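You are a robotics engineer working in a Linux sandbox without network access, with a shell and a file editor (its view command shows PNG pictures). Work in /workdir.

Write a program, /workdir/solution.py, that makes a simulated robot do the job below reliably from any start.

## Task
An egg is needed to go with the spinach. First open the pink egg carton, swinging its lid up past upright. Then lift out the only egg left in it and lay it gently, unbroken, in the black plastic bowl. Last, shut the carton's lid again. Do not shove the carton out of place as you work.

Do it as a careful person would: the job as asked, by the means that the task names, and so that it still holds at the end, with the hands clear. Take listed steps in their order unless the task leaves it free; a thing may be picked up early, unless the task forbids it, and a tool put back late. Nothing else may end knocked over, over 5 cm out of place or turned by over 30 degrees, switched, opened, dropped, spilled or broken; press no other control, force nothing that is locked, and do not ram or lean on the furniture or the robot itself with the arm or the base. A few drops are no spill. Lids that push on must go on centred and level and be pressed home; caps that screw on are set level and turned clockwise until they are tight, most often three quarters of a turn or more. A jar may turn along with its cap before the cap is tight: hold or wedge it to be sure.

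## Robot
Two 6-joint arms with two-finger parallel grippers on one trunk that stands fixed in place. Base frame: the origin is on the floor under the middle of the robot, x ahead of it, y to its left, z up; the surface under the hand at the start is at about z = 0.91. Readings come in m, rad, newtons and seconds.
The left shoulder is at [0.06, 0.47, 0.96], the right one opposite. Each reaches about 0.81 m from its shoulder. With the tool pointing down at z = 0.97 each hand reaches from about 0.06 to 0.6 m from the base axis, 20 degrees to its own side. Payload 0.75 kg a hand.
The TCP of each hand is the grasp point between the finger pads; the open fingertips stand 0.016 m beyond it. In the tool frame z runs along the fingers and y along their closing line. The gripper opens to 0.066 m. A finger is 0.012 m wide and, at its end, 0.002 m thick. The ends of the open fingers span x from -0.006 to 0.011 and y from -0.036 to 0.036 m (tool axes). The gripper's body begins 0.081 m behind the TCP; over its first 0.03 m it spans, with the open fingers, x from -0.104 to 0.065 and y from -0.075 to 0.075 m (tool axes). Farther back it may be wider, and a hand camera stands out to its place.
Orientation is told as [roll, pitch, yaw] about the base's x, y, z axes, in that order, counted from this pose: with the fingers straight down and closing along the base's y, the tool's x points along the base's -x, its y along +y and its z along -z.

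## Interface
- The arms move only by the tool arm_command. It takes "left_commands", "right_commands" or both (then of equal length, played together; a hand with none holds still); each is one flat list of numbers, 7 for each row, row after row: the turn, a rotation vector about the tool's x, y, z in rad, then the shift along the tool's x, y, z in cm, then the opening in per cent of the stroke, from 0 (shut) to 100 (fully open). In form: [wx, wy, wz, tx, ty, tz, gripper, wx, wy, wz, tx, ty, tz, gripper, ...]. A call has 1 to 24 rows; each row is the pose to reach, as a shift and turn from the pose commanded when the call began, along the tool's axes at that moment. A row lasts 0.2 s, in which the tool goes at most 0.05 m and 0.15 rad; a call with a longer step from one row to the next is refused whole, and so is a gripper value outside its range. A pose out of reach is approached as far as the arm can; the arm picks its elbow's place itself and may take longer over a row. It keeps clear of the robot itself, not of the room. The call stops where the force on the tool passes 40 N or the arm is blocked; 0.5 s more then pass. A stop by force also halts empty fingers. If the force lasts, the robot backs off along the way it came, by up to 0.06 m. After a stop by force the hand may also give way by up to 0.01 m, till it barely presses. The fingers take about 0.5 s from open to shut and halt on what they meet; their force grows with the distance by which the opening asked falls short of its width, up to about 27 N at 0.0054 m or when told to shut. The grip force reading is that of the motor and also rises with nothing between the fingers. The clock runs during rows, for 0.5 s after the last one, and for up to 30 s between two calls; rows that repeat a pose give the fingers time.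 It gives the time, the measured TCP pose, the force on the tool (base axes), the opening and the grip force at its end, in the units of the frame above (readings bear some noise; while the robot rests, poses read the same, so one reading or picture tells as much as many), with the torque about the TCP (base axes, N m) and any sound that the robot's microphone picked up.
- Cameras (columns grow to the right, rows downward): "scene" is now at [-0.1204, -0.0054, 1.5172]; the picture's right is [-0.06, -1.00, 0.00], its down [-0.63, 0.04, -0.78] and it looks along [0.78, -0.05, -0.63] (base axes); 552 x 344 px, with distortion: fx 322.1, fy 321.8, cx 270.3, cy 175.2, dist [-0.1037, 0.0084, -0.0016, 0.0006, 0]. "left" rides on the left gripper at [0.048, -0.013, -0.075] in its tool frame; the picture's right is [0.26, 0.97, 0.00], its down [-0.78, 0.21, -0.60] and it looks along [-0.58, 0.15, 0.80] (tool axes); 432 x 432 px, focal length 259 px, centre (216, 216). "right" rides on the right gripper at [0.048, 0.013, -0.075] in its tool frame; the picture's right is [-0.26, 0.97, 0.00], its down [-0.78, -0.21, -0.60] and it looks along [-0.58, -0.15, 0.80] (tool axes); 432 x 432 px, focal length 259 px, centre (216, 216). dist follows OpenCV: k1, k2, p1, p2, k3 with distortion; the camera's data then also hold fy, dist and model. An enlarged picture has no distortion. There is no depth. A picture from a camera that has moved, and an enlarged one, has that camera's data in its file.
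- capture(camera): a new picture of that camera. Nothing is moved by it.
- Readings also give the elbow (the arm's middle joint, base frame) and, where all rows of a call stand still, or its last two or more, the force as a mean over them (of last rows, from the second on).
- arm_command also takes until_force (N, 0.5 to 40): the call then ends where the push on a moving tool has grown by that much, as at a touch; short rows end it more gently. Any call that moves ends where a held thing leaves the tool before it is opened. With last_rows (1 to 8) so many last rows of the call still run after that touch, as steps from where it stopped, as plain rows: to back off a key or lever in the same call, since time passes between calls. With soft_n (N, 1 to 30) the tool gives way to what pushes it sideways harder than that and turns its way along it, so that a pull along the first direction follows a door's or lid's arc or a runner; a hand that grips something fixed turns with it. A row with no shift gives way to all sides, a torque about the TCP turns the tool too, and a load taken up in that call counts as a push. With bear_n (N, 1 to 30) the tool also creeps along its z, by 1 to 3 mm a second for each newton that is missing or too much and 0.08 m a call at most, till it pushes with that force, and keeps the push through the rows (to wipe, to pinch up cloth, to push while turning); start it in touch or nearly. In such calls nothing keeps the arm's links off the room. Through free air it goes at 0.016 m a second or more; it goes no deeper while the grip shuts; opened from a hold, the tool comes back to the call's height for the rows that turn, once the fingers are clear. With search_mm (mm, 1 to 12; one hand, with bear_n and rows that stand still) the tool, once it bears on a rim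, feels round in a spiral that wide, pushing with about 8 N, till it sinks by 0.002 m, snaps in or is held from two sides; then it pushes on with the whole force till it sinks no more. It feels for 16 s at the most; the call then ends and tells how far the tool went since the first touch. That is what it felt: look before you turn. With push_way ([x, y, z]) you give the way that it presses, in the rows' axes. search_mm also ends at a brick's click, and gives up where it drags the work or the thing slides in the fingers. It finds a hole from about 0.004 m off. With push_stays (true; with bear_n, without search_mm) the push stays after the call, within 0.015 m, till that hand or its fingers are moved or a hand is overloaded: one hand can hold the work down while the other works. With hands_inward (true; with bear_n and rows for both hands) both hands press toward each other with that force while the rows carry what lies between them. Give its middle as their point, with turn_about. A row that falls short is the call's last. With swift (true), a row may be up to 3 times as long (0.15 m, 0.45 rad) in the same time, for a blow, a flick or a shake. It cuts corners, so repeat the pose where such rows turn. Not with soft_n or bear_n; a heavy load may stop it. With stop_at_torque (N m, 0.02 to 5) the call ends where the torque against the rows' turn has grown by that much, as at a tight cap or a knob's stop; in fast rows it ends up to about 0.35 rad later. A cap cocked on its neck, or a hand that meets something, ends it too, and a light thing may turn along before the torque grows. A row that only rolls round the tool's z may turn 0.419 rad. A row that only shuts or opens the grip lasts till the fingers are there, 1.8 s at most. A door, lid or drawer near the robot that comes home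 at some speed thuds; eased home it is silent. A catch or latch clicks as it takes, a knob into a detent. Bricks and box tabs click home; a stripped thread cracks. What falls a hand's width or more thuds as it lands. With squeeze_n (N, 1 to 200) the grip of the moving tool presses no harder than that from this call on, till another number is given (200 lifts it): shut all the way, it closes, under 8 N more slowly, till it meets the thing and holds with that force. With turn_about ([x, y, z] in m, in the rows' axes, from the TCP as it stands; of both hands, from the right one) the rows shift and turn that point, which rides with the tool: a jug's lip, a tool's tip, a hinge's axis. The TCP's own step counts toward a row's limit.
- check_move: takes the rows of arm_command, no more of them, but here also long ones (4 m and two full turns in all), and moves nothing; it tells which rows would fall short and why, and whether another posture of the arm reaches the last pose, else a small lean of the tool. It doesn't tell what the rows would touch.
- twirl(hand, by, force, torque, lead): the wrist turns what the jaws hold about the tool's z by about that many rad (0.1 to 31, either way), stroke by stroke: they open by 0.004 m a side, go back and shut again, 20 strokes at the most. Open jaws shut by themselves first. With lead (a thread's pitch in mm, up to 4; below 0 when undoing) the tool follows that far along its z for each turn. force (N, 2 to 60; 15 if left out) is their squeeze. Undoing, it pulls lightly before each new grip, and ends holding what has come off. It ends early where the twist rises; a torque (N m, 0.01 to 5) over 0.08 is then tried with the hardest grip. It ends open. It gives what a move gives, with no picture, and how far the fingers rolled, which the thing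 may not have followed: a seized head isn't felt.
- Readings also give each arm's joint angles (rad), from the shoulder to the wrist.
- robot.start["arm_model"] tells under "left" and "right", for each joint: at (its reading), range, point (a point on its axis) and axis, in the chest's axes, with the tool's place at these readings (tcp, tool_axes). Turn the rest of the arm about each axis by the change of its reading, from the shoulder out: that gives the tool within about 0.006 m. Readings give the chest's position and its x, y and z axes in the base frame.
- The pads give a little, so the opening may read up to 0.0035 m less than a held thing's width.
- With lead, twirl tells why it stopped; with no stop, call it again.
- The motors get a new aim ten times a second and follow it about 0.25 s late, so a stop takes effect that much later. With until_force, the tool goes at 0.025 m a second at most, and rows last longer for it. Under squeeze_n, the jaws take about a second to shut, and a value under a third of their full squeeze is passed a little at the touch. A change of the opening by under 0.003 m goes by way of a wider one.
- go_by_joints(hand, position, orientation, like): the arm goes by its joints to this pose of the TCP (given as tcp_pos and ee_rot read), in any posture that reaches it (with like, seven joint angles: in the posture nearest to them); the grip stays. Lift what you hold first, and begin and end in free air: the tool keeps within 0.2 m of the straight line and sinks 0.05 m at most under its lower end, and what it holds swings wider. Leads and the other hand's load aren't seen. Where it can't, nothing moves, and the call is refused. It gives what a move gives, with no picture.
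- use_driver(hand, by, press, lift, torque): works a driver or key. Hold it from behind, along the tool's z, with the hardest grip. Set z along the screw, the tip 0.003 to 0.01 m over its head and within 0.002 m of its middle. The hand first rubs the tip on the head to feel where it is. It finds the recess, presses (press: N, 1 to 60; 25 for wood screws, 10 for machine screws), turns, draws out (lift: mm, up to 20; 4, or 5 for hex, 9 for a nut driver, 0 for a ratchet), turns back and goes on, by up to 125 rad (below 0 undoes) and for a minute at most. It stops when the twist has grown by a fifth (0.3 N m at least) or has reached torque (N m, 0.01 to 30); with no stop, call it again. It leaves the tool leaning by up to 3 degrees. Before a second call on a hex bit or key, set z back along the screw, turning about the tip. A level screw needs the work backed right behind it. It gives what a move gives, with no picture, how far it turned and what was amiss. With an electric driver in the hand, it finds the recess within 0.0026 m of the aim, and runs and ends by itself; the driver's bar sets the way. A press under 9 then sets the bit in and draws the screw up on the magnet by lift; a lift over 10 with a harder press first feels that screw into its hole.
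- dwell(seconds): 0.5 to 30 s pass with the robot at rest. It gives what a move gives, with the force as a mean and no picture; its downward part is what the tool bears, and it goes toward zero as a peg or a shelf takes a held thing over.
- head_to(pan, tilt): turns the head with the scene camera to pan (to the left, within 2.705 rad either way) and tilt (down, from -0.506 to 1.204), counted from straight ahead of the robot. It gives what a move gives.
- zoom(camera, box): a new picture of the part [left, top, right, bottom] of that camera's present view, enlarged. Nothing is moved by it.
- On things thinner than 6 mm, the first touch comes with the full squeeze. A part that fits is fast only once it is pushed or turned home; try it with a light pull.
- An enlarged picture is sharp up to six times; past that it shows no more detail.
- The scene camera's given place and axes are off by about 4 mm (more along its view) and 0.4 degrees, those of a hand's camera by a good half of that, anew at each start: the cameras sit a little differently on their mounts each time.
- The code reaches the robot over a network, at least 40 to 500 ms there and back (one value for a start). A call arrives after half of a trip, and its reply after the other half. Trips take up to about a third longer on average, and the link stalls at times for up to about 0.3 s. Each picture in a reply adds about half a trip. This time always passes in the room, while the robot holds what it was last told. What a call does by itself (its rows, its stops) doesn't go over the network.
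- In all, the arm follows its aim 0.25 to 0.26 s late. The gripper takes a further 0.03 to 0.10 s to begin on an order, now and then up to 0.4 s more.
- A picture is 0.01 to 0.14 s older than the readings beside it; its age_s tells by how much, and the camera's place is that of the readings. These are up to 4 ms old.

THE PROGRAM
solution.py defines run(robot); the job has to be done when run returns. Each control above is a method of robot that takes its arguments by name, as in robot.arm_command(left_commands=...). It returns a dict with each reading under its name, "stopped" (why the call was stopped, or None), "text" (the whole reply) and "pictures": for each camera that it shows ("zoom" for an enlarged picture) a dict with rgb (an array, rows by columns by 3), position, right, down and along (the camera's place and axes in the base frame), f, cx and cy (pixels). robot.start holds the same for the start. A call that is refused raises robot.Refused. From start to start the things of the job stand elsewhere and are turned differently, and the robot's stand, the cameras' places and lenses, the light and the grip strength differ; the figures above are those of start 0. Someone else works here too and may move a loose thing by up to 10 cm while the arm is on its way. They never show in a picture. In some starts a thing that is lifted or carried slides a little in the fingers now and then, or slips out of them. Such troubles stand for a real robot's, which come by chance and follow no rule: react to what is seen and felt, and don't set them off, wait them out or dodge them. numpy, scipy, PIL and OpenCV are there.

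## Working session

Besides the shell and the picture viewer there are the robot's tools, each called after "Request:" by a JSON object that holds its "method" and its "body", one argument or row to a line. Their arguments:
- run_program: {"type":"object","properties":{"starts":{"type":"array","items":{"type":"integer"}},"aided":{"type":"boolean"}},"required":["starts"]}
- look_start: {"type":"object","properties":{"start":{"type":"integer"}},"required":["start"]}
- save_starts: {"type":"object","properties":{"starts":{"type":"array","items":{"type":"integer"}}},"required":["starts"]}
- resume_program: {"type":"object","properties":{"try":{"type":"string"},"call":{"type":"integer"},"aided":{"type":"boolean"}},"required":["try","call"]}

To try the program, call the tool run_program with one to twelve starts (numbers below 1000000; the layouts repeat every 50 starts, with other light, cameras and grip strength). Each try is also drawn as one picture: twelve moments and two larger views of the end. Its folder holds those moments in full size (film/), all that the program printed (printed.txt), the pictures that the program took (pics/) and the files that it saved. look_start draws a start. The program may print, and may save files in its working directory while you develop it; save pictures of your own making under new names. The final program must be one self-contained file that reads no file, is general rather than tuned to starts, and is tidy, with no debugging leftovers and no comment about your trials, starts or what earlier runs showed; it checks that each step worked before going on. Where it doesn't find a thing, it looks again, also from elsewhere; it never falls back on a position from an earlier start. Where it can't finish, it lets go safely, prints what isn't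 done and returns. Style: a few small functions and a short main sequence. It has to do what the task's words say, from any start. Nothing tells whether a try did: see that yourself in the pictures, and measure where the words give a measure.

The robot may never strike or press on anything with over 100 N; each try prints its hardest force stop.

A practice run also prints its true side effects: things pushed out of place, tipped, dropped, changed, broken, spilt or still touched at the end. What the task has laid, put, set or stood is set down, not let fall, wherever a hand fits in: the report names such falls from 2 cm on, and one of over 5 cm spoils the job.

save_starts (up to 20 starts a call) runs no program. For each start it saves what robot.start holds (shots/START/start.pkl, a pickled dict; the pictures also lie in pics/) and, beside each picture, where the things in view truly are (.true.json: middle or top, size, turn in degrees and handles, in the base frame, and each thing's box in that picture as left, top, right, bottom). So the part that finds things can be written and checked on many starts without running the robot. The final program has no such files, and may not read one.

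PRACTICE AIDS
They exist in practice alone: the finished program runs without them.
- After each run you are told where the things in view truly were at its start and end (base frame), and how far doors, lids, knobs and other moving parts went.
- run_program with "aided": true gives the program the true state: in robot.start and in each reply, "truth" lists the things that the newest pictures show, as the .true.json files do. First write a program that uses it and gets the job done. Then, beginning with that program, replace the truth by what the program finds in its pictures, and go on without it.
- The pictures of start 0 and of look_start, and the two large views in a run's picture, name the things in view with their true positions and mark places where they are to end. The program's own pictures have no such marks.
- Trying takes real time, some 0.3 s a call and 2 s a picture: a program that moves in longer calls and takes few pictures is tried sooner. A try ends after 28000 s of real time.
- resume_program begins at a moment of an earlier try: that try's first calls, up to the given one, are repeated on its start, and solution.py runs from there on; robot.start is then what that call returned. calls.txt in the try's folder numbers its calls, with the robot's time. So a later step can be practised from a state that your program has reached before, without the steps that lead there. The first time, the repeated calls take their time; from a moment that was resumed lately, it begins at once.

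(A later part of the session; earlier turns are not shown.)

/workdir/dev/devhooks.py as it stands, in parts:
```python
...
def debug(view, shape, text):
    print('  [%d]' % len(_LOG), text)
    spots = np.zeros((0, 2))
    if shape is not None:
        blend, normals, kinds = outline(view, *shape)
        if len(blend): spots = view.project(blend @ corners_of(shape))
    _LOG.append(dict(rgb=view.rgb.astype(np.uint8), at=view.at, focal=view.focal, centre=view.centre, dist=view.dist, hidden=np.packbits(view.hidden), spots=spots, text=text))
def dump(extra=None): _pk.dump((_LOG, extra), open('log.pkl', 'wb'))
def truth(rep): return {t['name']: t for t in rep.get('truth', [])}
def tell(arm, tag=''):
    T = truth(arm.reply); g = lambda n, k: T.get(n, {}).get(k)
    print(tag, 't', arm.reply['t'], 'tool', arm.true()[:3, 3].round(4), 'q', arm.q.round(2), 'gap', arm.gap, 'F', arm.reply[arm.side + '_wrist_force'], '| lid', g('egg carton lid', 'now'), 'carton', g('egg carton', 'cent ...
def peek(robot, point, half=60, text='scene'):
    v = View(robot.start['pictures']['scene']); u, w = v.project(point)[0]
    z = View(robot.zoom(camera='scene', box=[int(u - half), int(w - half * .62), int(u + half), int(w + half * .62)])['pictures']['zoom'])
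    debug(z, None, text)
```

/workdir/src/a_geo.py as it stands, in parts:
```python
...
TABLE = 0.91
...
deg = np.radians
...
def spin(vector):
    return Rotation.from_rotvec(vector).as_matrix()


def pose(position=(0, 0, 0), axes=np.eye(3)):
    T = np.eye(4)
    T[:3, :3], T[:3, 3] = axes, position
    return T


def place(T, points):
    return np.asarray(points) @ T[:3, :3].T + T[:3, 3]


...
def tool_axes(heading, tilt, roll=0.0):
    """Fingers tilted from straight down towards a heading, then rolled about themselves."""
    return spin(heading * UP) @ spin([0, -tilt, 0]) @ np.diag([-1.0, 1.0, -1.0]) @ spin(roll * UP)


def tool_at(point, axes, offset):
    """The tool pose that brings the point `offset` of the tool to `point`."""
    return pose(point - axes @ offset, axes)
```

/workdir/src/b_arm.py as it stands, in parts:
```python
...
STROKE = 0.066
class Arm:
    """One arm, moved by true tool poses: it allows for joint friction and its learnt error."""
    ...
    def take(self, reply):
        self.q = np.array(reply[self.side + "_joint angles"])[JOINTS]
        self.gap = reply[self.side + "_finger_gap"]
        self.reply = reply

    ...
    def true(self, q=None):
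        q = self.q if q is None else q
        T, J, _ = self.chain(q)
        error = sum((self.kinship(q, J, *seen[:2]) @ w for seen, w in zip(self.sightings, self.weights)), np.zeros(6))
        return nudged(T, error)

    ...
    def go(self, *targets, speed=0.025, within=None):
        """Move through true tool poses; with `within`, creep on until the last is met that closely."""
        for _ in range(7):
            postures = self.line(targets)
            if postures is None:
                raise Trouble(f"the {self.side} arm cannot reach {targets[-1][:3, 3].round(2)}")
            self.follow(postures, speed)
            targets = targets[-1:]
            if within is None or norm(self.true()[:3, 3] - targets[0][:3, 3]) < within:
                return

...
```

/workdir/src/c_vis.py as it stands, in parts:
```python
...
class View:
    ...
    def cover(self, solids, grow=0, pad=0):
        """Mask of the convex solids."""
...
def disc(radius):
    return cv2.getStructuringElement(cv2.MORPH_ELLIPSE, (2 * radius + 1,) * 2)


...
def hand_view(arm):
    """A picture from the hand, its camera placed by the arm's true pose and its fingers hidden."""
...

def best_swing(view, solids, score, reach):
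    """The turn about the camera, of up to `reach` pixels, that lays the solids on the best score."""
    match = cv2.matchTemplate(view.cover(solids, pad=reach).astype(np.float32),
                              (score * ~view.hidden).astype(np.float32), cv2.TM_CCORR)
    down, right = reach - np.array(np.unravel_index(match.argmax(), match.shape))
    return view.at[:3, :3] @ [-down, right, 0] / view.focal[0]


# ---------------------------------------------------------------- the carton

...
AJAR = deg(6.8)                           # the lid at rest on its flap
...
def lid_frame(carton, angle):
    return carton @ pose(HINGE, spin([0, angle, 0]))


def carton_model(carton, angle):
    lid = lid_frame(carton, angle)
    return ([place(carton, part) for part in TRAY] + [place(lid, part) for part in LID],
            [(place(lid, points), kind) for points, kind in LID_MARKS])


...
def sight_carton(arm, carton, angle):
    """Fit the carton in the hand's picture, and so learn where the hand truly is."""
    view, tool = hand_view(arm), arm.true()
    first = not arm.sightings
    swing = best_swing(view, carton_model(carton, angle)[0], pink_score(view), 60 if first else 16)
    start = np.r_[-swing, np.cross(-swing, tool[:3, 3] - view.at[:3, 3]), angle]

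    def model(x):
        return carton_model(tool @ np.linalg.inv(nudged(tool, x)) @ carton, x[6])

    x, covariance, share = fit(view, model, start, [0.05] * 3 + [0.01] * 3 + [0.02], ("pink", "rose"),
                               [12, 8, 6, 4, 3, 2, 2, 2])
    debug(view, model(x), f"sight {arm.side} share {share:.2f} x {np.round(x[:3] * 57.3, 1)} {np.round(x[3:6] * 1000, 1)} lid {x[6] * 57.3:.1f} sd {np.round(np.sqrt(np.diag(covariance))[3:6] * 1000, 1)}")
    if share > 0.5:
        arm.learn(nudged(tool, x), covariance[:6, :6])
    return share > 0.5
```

View /workdir/dev/m.png

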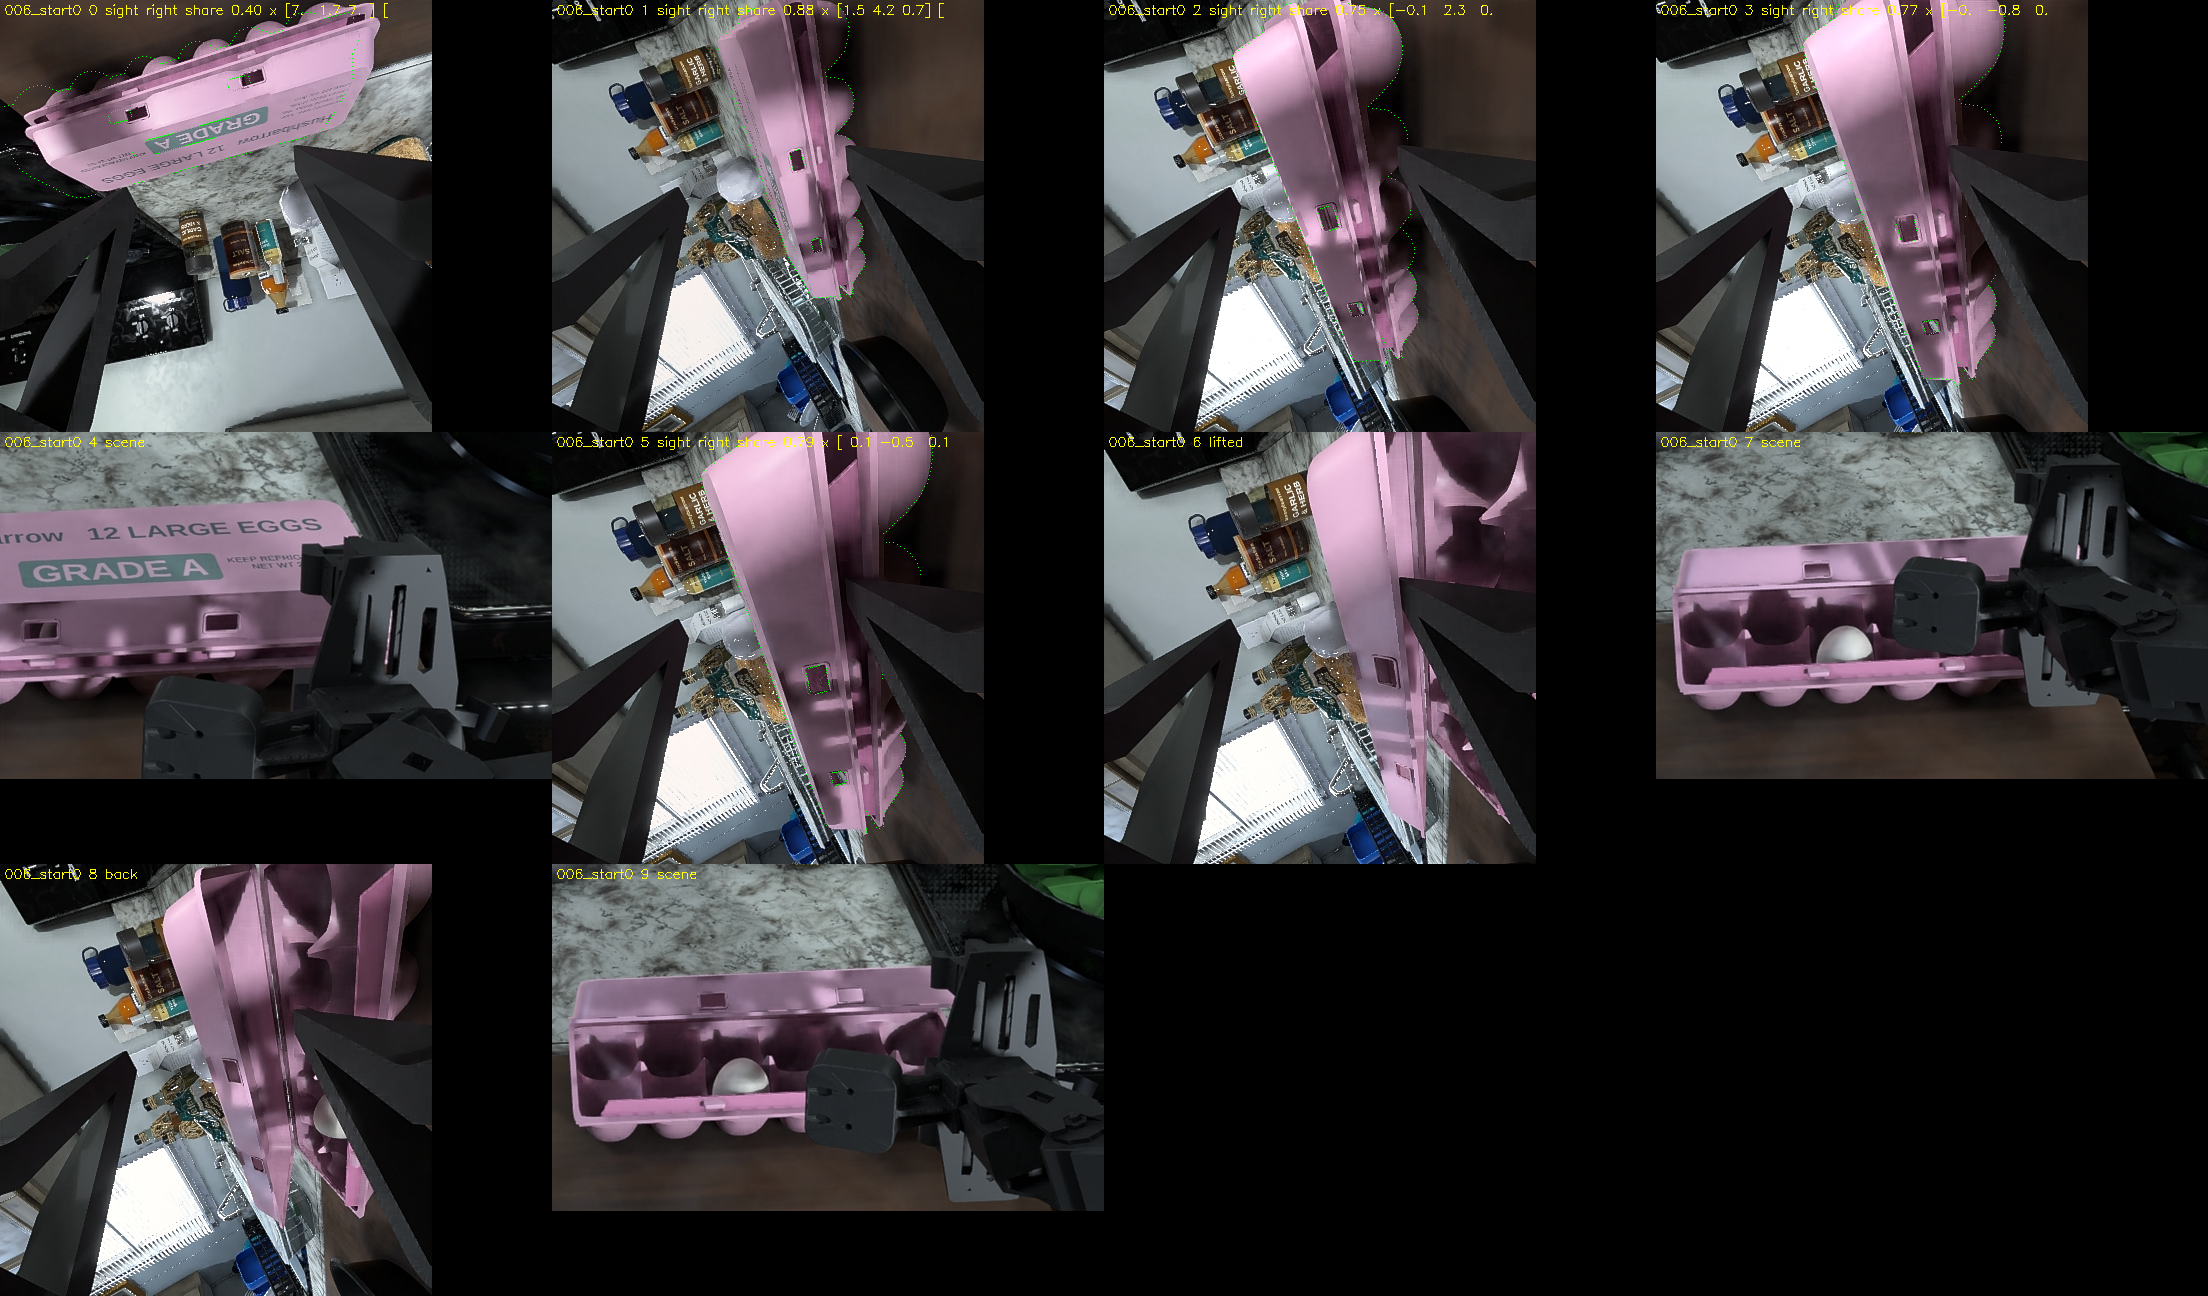

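```bash
cd /workdir; python3 - <<'E'
s=open('src/c_vis.py').read()
a=s.index('def best_swing'); b=s.index('# ---------------------------------------------------------------- the carton')
s=s[:a]+'''def best_swing(view, solids, score, limit):
    """The turn about the camera, up to `limit` about each axis, that lays the solids on the best score."""
    pad = 80
    inside = view.cover(solids, pad=pad)
    edging = view.cover(solids, grow=8, pad=pad) & (cv2.erode(inside.astype(np.uint8), disc(8)) == 0)
    rows, columns = (index[::max(1, edging.sum() // 700)] for index in np.nonzero(edging))
    rays = np.c_[(np.c_[columns, rows] + 0.5 - pad - view.centre) / view.focal, np.ones(len(rows))]
    score, best = np.pad(score * ~view.hidden, 1), np.zeros(3)
    for span in (limit, limit / 5):
        trials = best + np.array(list(itertools.product(np.linspace(-span, span, 13), repeat=3)))
        turned = rays @ spin(trials).transpose(0, 2, 1)
        pixels = np.clip(turned[..., :2] / turned[..., 2:] * view.focal + view.centre + 1, 0, np.add(view.size[::-1], 1))
        best = trials[np.argmax(score[pixels[..., 1].astype(int), pixels[..., 0].astype(int)]
                                @ np.where(inside[rows, columns], 1, -1))]
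    return view.at[:3, :3] @ best


'''+s[b:]
s=s.replace("60 if first else 16)","deg(9 if first else 3))")
open('src/c_vis.py','w').write(s)
s=open('src/b_arm.py').read()
s=s.replace("""            targets = targets[-1:]
""","""            targets = targets[-1:]
            if within: print('      miss', (1000 * (self.true()[:3, 3] - targets[0][:3, 3])).round(1), ((self.q - postures[-1]) * 1000).round(), ((self.aim - self.q) * 1000).round())
""")
open('src/b_arm.py','w').write(s)
E
cat > dev/e5.py <<'E'
TIP = np.array([0.0032, 0, 0.0166])
def run(robot):
    try: main(robot)
    finally: dump()
def main(robot):
    arm = Arm(robot, 'right')
    c = truth(robot.start)['egg carton']['centre']; carton = pose([c[0], c[1], TABLE])
    arm.go(tool_at(place(carton, [0, 0, 0.05]), tool_axes(0, deg(35)), [0, 0, 0.18]))
    sight_carton(arm, carton, AJAR)
    R = tool_axes(deg(0), deg(68), deg(-90))
    low = TIP + [0, -np.sign(R[2, 1]) * STROKE / 2, 0]
    at = lambda x, z: tool_at(place(carton, [x, -0.09, z]), R, low)
    arm.go(at(-0.12, 0.10)); sight_carton(arm, carton, AJAR)
    arm.go(at(-0.075, 0.046), within=0.002); sight_carton(arm, carton, AJAR)
    for x in (-0.058, -0.047, -0.043, -0.039):
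        arm.go(at(x, 0.046), within=0.0015, speed=0.006); tell(arm, x)
    sight_carton(arm, carton, AJAR)
    inlid = lambda a, r, h: tool_at(place(lid_frame(carton, deg(a)), [-r, -0.09, h]), R, low)
    for a, r, h in ((15, .097, 0), (30, .096, 0), (45, .088, .003), (60, .078, .014), (75, .075, .026), (90, .075, .026), (110, .075, .026)):
        arm.go(inlid(a, r, h), speed=0.01); tell(arm, a)
    arm.go(inlid(110, .085, -.05)); arm.take(robot.dwell(seconds=3)); tell(arm, 'back')
    arm.go(tool_at(place(carton, [0, 0, 0.05]), tool_axes(0, deg(35)), [0, 0, 0.16])); tell(arm)
    debug(hand_view(arm), carton_model(carton, deg(110)), 'open')
    arm.go(tool_at(place(carton, [-.024, .024, 0.035]), tool_axes(0, deg(20)), [0, 0, 0.08])); tell(arm)
    debug(hand_view(arm), carton_model(carton, deg(110)), 'egg')
    arm.go(tool_at(place(carton, [-.024, .024, 0.035]), tool_axes(deg(60), deg(30)), [0, 0, 0.08])); tell(arm)
    debug(hand_view(arm), carton_model(carton, deg(110)), 'egg')
    arm.go(pose([0.3, -0.42, 1.15], tool_axes(0, 0)))
    peek(robot, place(carton, [0, 0, 0.07]), 85)
    peek(robot, place(carton, [0, 0.03, 0.03]), 46)
    R = tool_axes(deg(50), deg(70))
    far = np.array([0.0082, -STROKE / 2, 0.0166]); print(R.round(2))
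    on = lambda a, h, R=R, y=-0.12, r=0.082: tool_at(place(lid_frame(carton, deg(a)), [-r, y, h]), R, far)
    T = on(110, .055)
    arm.go(T @ pose([0, 0, -.1])); tell(arm); debug(hand_view(arm), carton_model(carton, deg(110)), 'side')
    arm.go(T, within=.003); tell(arm); debug(hand_view(arm), carton_model(carton, deg(110)), 'fork')
    for a in (110, 95, 80, 65, 50, 35, 20, 12, 8, 5, 2, 0, -2, -4):
        arm.go(on(a, .0295, tool_axes(deg(50), deg(np.interp(a, [0, 110], [50, 70])))), speed=0.01); tell(arm, a)
    arm.go(on(25, .03, tool_axes(deg(50), deg(50)))); arm.take(robot.dwell(seconds=2)); tell(arm)
    debug(hand_view(arm), carton_model(carton, deg(0)), 'end')
E
cat src/a_geo.py src/b_arm.py src/c_vis.py dev/devhooks.py dev/e5.py > solution.py
```

```text
(no output)
```

Request:
{"method": "run_program", "body": {
  "starts": [0],
  "aided": true
}}

```text
start 0: the program ran to its end; ended at 125 s after 71 calls; force stops 0; side effects: none; picture: runs/007_start0/film.png
truly, at the start (base frame, m): egg carton lid middle [0.453, -0.17, 0.979], turned to 6.8 degrees (shut 0.0, open 165.0); black plastic bowl middle [0.338, 0.123, 0.939], turned -74.0 degrees; egg carton middle [0.45, -0.17, 0.93], turned -90.0 degrees; spinach leaf middle [0.596, 0.322, 0.918], turned -69.0 degrees; salad tub lid middle [0.675, 0.298, 0.999], turned 11.0 degrees
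truly, at the end (base frame, m): egg carton lid middle [0.451, -0.17, 0.973], turned to -0.0 degrees (shut 0.0, open 165.0); egg middle [0.426, -0.146, 0.945], turned -137.0 degrees; black plastic bowl middle [0.338, 0.123, 0.939], turned -74.0 degrees; egg carton middle [0.451, -0.17, 0.93], turned -90.0 degrees; spinach leaf middle [0.593, -0.479, 0.977], turned -42.0 degrees; spinach leaf middle [0.572, -0.517, 0.979], turned 10.0 degrees; spinach leaf middle [0.629, -0.514, 0.971], turned -22.0 degrees; frying pan middle [0.574, -0.547, 0.979], turned -78.0 degrees; spinach leaf middle [0.636, -0.547, 0.982], turned 121.0 degrees; spinach leaf middle [0.635, -0.55, 0.987], turned 29.0 degrees; seasoning jar flip lid middle [0.78, -0.27, 1.04], turned to -0.0 degrees (shut 0.0, open 150.0); spinach leaf middle [0.604, -0.59, 0.972], turned -126.0 degrees; seasoning jar middle [0.78, -0.27, 0.973], turned -90.0 degrees; spinach leaf middle [0.612, -0.586, 0.973], turned -133.0 degrees; spinach leaf middle [0.705, -0.537, 0.969], turned 143.0 degrees; spinach leaf middle [0.655, -0.606, 0.981], turned -111.0 degrees
truly, parts that move: egg carton lid turns from 0 (shut) to 165 (open) degrees: 6.8 at the start, -0 to 108.7 on the way, -0 at the end; seasoning jar flip lid turns from 0 (shut) to 150 (open) degrees: -0 at the start, -0 to -0 on the way, -0 at the end
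 0 egg [0.426, -0.146, 0.945] 3 
80 t 101.5 tool [ 0.4856 -0.2787  1.0458] q [ 0.18 -0.01  2.03  1.34  0.67 -1.69] gap 0.0661 F [16.2, 1.0, -2.0] | lid 74.6 carton [0.451, -0.17, 0.93] -90.0 0 egg [0.426, -0.146, 0.945] 3 
65 t 103.4 tool [ 0.4615 -0.2777  1.0465] q [ 0.21 -0.09  2.08  1.24  0.66 -1.59] gap 0.0661 F [15.9, 1.0, -0.5] | lid 59.1 carton [0.451, -0.17, 0.93] -90.0 0 egg [0.426, -0.146, 0.945] 3 
50 t 105.1 tool [ 0.4408 -0.2772  1.0436] q [ 0.24 -0.15  2.13  1.14  0.63 -1.49] gap 0.0661 F [16.8, 1.8, 0.4] | lid 46.4 carton [0.451, -0.17, 0.93] -90.0 0 egg [0.426, -0.146, 0.945] 3 
35 t 106.9 tool [ 0.42   -0.2761  1.0359] q [ 0.26 -0.2   2.18  1.05  0.62 -1.4 ] gap 0.0661 F [15.6, 2.1, 0.6] | lid 32.9 carton [0.451, -0.17, 0.93] -90.0 0 egg [0.426, -0.146, 0.945] 3 
20 t 108.6 tool [ 0.4042 -0.2767  1.0203] q [ 0.29 -0.22  2.24  0.99  0.59 -1.33] gap 0.0661 F [15.9, 1.9, 0.3] | lid 17.9 carton [0.451, -0.17, 0.93] -90.0 0 egg [0.426, -0.146, 0.945] 3 
12 t 110.1 tool [ 0.3946 -0.276   1.0091] q [ 0.31 -0.23  2.26  0.95  0.58 -1.31] gap 0.0661 F [13.1, 1.8, -1.5] | lid 8.4 carton [0.451, -0.17, 0.93] -90.0 0 egg [0.426, -0.146, 0.945] 3 
8 t 111.5 tool [ 0.3964 -0.2744  1.0091] q [ 0.32 -0.23  2.26  0.96  0.56 -1.31] gap 0.0661 F [-1.6, -0.5, 5.0] | lid 8.3 carton [0.451, -0.17, 0.93] -90.0 0 egg [0.426, -0.146, 0.945] 3 
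5 t 113.0 tool [ 0.391  -0.2755  0.9974] q [ 0.32 -0.22  2.28  0.96  0.56 -1.32] gap 0.0661 F [3.0, -1.0, 6.6] | lid -0.0 carton [0.451, -0.17, 0.93] -90.0 0 egg [0.426, -0.146, 0.945] 3 
2 t 114.5 tool [ 0.3919 -0.2746  0.9979] q [ 0.33 -0.22  2.28  0.92  0.55 -1.28] gap 0.0661 F [2.5, -2.3, -2.3] | lid -0.0 carton [0.451, -0.17, 0.93] -90.0 0 egg [0.426, -0.146, 0.945] 3 
0 t 116.0 tool [ 0.3892 -0.2728  0.9966] q [ 0.34 -0.22  2.29  0.93  0.54 -1.29] gap 0.0661 F [13.1, 2.2, 6.8] | lid -0.0 carton [0.45, -0.17, 0.93] -90.0 0 egg [0.426, -0.146, 0.945] 3 
-2 t 117.3 tool [ 0.3896 -0.2726  0.9964] q [ 0.34 -0.22  2.29  0.96  0.53 -1.32] gap 0.0661 F [3.1, 1.6, 10.6] | lid -0.0 carton [0.451, -0.17, 0.93] -90.0 0 egg [0.426, -0.146, 0.945] 3 
-4 t 118.5 tool [ 0.3917 -0.2758  0.9967] q [ 0.33 -0.22  2.3   0.98  0.53 -1.35] gap 0.0661 F [2.0, 1.4, 12.8] | lid -0.0 carton [0.451, -0.17, 0.93] -90.0 0 egg [0.426, -0.146, 0.945] 3 
 t 123.1 tool [ 0.4112 -0.2754  1.0249] q [ 0.3  -0.2   2.15  0.8   0.64 -1.14] gap 0.0661 F [-12.2, -2.7, -3.0] | lid -0.0 carton [0.451, -0.17, 0.93] -90.0 0 egg [0.426, -0.146, 0.945] 3 
  [11] end
```

```bash
cd /workdir && ls && ls runs src dev && cat src/a_geo.py src/b_arm.py
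```

```text
dev
pics
runs
shots
solution.py
src
start0
dev:
ba.py
devhooks.py
e1.py
e2.py
e3.py
e4.py
e5.py
fing.py
fing2.py
fing3.py
fing4.py
fingP.pkl
fit0.pkl
fitmodel.py
kin1.py
lib0.py
m.png
m1.png
mm.py
montage.py
offl.py
showlog.py
sl.py
tab.py
trk.py
vis0.py

runs:
002_start1
003_start0
004_start0
005_start0
006_start0
007_start0

src:
a_geo.py
b_arm.py
c_vis.py
"""Open the egg carton, lay its egg in the black bowl and shut the carton again.

The arms read their poses some degrees wrong, so every close move is aimed by fitting a
model of the thing to the hand camera's picture; each fit also teaches the arm its error.
"""
import itertools

import cv2
import numpy as np
from scipy.ndimage import gaussian_filter, map_coordinates
from scipy.spatial.transform import Rotation

TABLE = 0.91
UP = np.array([0.0, 0.0, 1.0])
deg = np.radians
norm = np.linalg.norm


class Trouble(Exception):
    """A step that could not be done."""


# ---------------------------------------------------------------- poses

def spin(vector):
    return Rotation.from_rotvec(vector).as_matrix()


def pose(position=(0, 0, 0), axes=np.eye(3)):
    T = np.eye(4)
    T[:3, :3], T[:3, 3] = axes, position
    return T


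def place(T, points):
    return np.asarray(points) @ T[:3, :3].T + T[:3, 3]


def nudged(T, twist):
    """T turned about its own origin by twist[:3] and shifted by twist[3:] (base axes)."""
    return pose(T[:3, 3] + twist[3:6], spin(twist[:3]) @ T[:3, :3])


def shifted(T, shift):
    return pose(T[:3, 3] + shift, T[:3, :3])


def twist_to(A, B):
    return np.r_[Rotation.from_matrix(B[:3, :3] @ A[:3, :3].T).as_rotvec(), B[:3, 3] - A[:3, 3]]


def tool_axes(heading, tilt, roll=0.0):
    """Fingers tilted from straight down towards a heading, then rolled about themselves."""
    return spin(heading * UP) @ spin([0, -tilt, 0]) @ np.diag([-1.0, 1.0, -1.0]) @ spin(roll * UP)


def tool_at(point, axes, offset):
    """The tool pose that brings the point `offset` of the tool to `point`."""
    return pose(point - axes @ offset, axes)


# ---------------------------------------------------------------- arms

JOINTS = [0, 1, 3, 4, 5, 6]
STICTION = np.array([0.002, 0.013, 0.012, 0.005, 0.006, 0.004])   # rad that a joint trails its aim
ZERO_ERROR = deg([1.0, 1.5, 1.5, 3.0, 3.0, 2.0])                  # spread of a joint's zero
FLEX_ERROR = deg([0.2, 0.3, 0.4, 0.6, 0.6, 0.5])                  # ... and of its change with posture
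STROKE = 0.066


class Arm:
    """One arm, moved by true tool poses: it allows for joint friction and its learnt error."""

    def __init__(self, robot, side):
        self.robot, self.side = robot, side
        model = robot.start["arm_model"][side]
        chest = np.array(robot.start["chest position"])
        self.zero, self.limits, self.axes, self.pivots = (
            np.array(model[key], float)[JOINTS] for key in ("at", "range", "axis", "point"))
        self.pivots += chest
        self.axes /= norm(self.axes, axis=1)[:, None]
        self.rest = pose(model["tcp"] + chest, Rotation.from_matrix(np.transpose(model["tool_axes"])).as_matrix())
        self.shoulder = self.pivots[1]
        self.sign = np.sign(self.shoulder[1])
        self.sightings, self.weights = [], []
        self.mount = None
        self.opening = 100.0
        self.take(robot.start)
        self.aim = self.q.copy()

    def take(self, reply):
        self.q = np.array(reply[self.side + "_joint angles"])[JOINTS]
        self.gap = reply[self.side + "_finger_gap"]
        self.reply = reply

    def chain(self, q):
        """The tool pose as the motors read it, its Jacobian, and the joints' places."""
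        R, t, axes, pivots = np.eye(3), np.zeros(3), [], []
        for turn, axis, pivot in zip(spin(self.axes * (q - self.zero)[:, None]), self.axes, self.pivots):
            axes.append(R @ axis)
            pivots.append(R @ pivot + t)
            R, t = R @ turn, t + R @ (pivot - turn @ pivot)
        T = pose(t, R) @ self.rest
        return T, np.hstack([axes, np.cross(axes, T[:3, 3] - pivots)]).T, np.array(pivots)

    @staticmethod
    def kinship(q1, J1, q2, J2):
        """Covariance of the tool's errors in two postures."""
        near = np.exp(-np.sum((q1 - q2) ** 2) / 0.7)
        return J1 * (ZERO_ERROR ** 2 + FLEX_ERROR ** 2 * near) @ J2.T + np.diag([0, 0, 0, 1, 1, 0.2]) * 0.005 ** 2

    def true(self, q=None):
        q = self.q if q is None else q
        T, J, _ = self.chain(q)
        error = sum((self.kinship(q, J, *seen[:2]) @ w for seen, w in zip(self.sightings, self.weights)), np.zeros(6))
        return nudged(T, error)

    def learn(self, T, covariance):
        """Note that the tool truly is at T now."""
        read, J, _ = self.chain(self.q)
        noise = covariance + np.diag([0.002] * 3 + [0.0005] * 3) ** 2
        self.sightings = self.sightings[-15:] + [(self.q, J, twist_to(read, T), noise)]
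        K = np.block([[self.kinship(*a[:2], *b[:2]) + (a[3] if a is b else 0) for b in self.sightings]
                      for a in self.sightings])
        self.weights = np.linalg.solve(K, np.concatenate([s[2] for s in self.sightings])).reshape(-1, 6)

    def solve(self, T, q=None):
        """Joint readings, near q, at which the tool truly is at T; None if there are none."""
        q = (self.q if q is None else q).copy()
        scale = np.array([0.2, 0.2, 0.2, 1, 1, 1])
        for _ in range(40):
            miss = twist_to(self.true(q), T) * scale
            if norm(miss) < 1e-4:
                return q
            J = self.chain(q)[1] * scale[:, None]
            step = np.linalg.solve(J.T @ J + (1e-6 + 0.05 * miss @ miss) * np.eye(6), J.T @ miss)
            q = np.clip(q + step * min(1, 0.5 / norm(step)), *self.limits.T)
        return None

    def send(self, aims, opening=None, **options):
        """Play joint aims as rows of arm_command."""
        self.opening = self.opening if opening is None else opening
        for first in range(0, len(aims), 24):
            back, rows = np.linalg.inv(self.chain(self.aim)[0]), []
            for self.aim in aims[first:first + 24]:
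                step = twist_to(np.eye(4), back @ self.chain(self.aim)[0])
                rows += [*step[:3], *100 * step[3:], self.opening]
            self.take(self.robot.arm_command(**{self.side + "_commands": [float(x) for x in rows]}, **options))
            if self.reply["stopped"]:
                self.aim = self.q.copy()
                raise Trouble(f"the {self.side} arm was stopped: {self.reply['stopped']}")

    def follow(self, postures, speed=0.025):
        """Pass through postures, each joint's aim leading it by its friction."""
        aims, q, aim = [], self.q, self.aim
        for goal in postures:
            move = goal - q
            lead = np.clip(aim - q, -1.5 * STICTION, 1.5 * STICTION)
            lacking = np.clip(STICTION - lead * np.sign(move), 0, None)
            new = goal + (aim - q if len(postures) == 1 else lead) + lacking * np.clip(move / 0.004, -1, 1)
            gone = twist_to(self.chain(aim)[0], self.chain(new)[0])
            rows = int(max(norm(gone[3:]) / speed, norm(gone[:3]) / 0.1, np.abs(new - aim).max() / 0.12)) + 1
            aims += list(np.linspace(aim, new, rows + 1)[1:])
            q, aim = goal, new
        self.send(aims + [aim])

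    def line(self, targets, q=None, step=0.02):
        """Postures along straight lines through tool poses; None if out of reach."""
        q = self.q if q is None else q
        T, postures = self.true(q), []
        for target in targets:
            way = twist_to(T, target)
            n = int(max(norm(way[3:]) / step, norm(way[:3]) / 0.15)) + 1
            for k in range(1, n + 1):
                q = self.solve(nudged(T, way * k / n), q)
                if q is None:
                    return None
                postures.append(q)
            T = target
        return postures

    def go(self, *targets, speed=0.025, within=None):
        """Move through true tool poses; with `within`, creep on until the last is met that closely."""
        for _ in range(7):
            postures = self.line(targets)
            if postures is None:
                raise Trouble(f"the {self.side} arm cannot reach {targets[-1][:3, 3].round(2)}")
            self.follow(postures, speed)
            targets = targets[-1:]
            if within: print('      miss', (1000 * (self.true()[:3, 3] - targets[0][:3, 3])).round(1), ((self.q - postures[-1]) * 1000).round(), ((self.aim - self.q) * 1000).round())
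            if within is None or norm(self.true()[:3, 3] - targets[0][:3, 3]) < within:
                return

    def grip(self, opening, rows=3, **options):
        self.send([self.aim] * rows, opening, **options)
```

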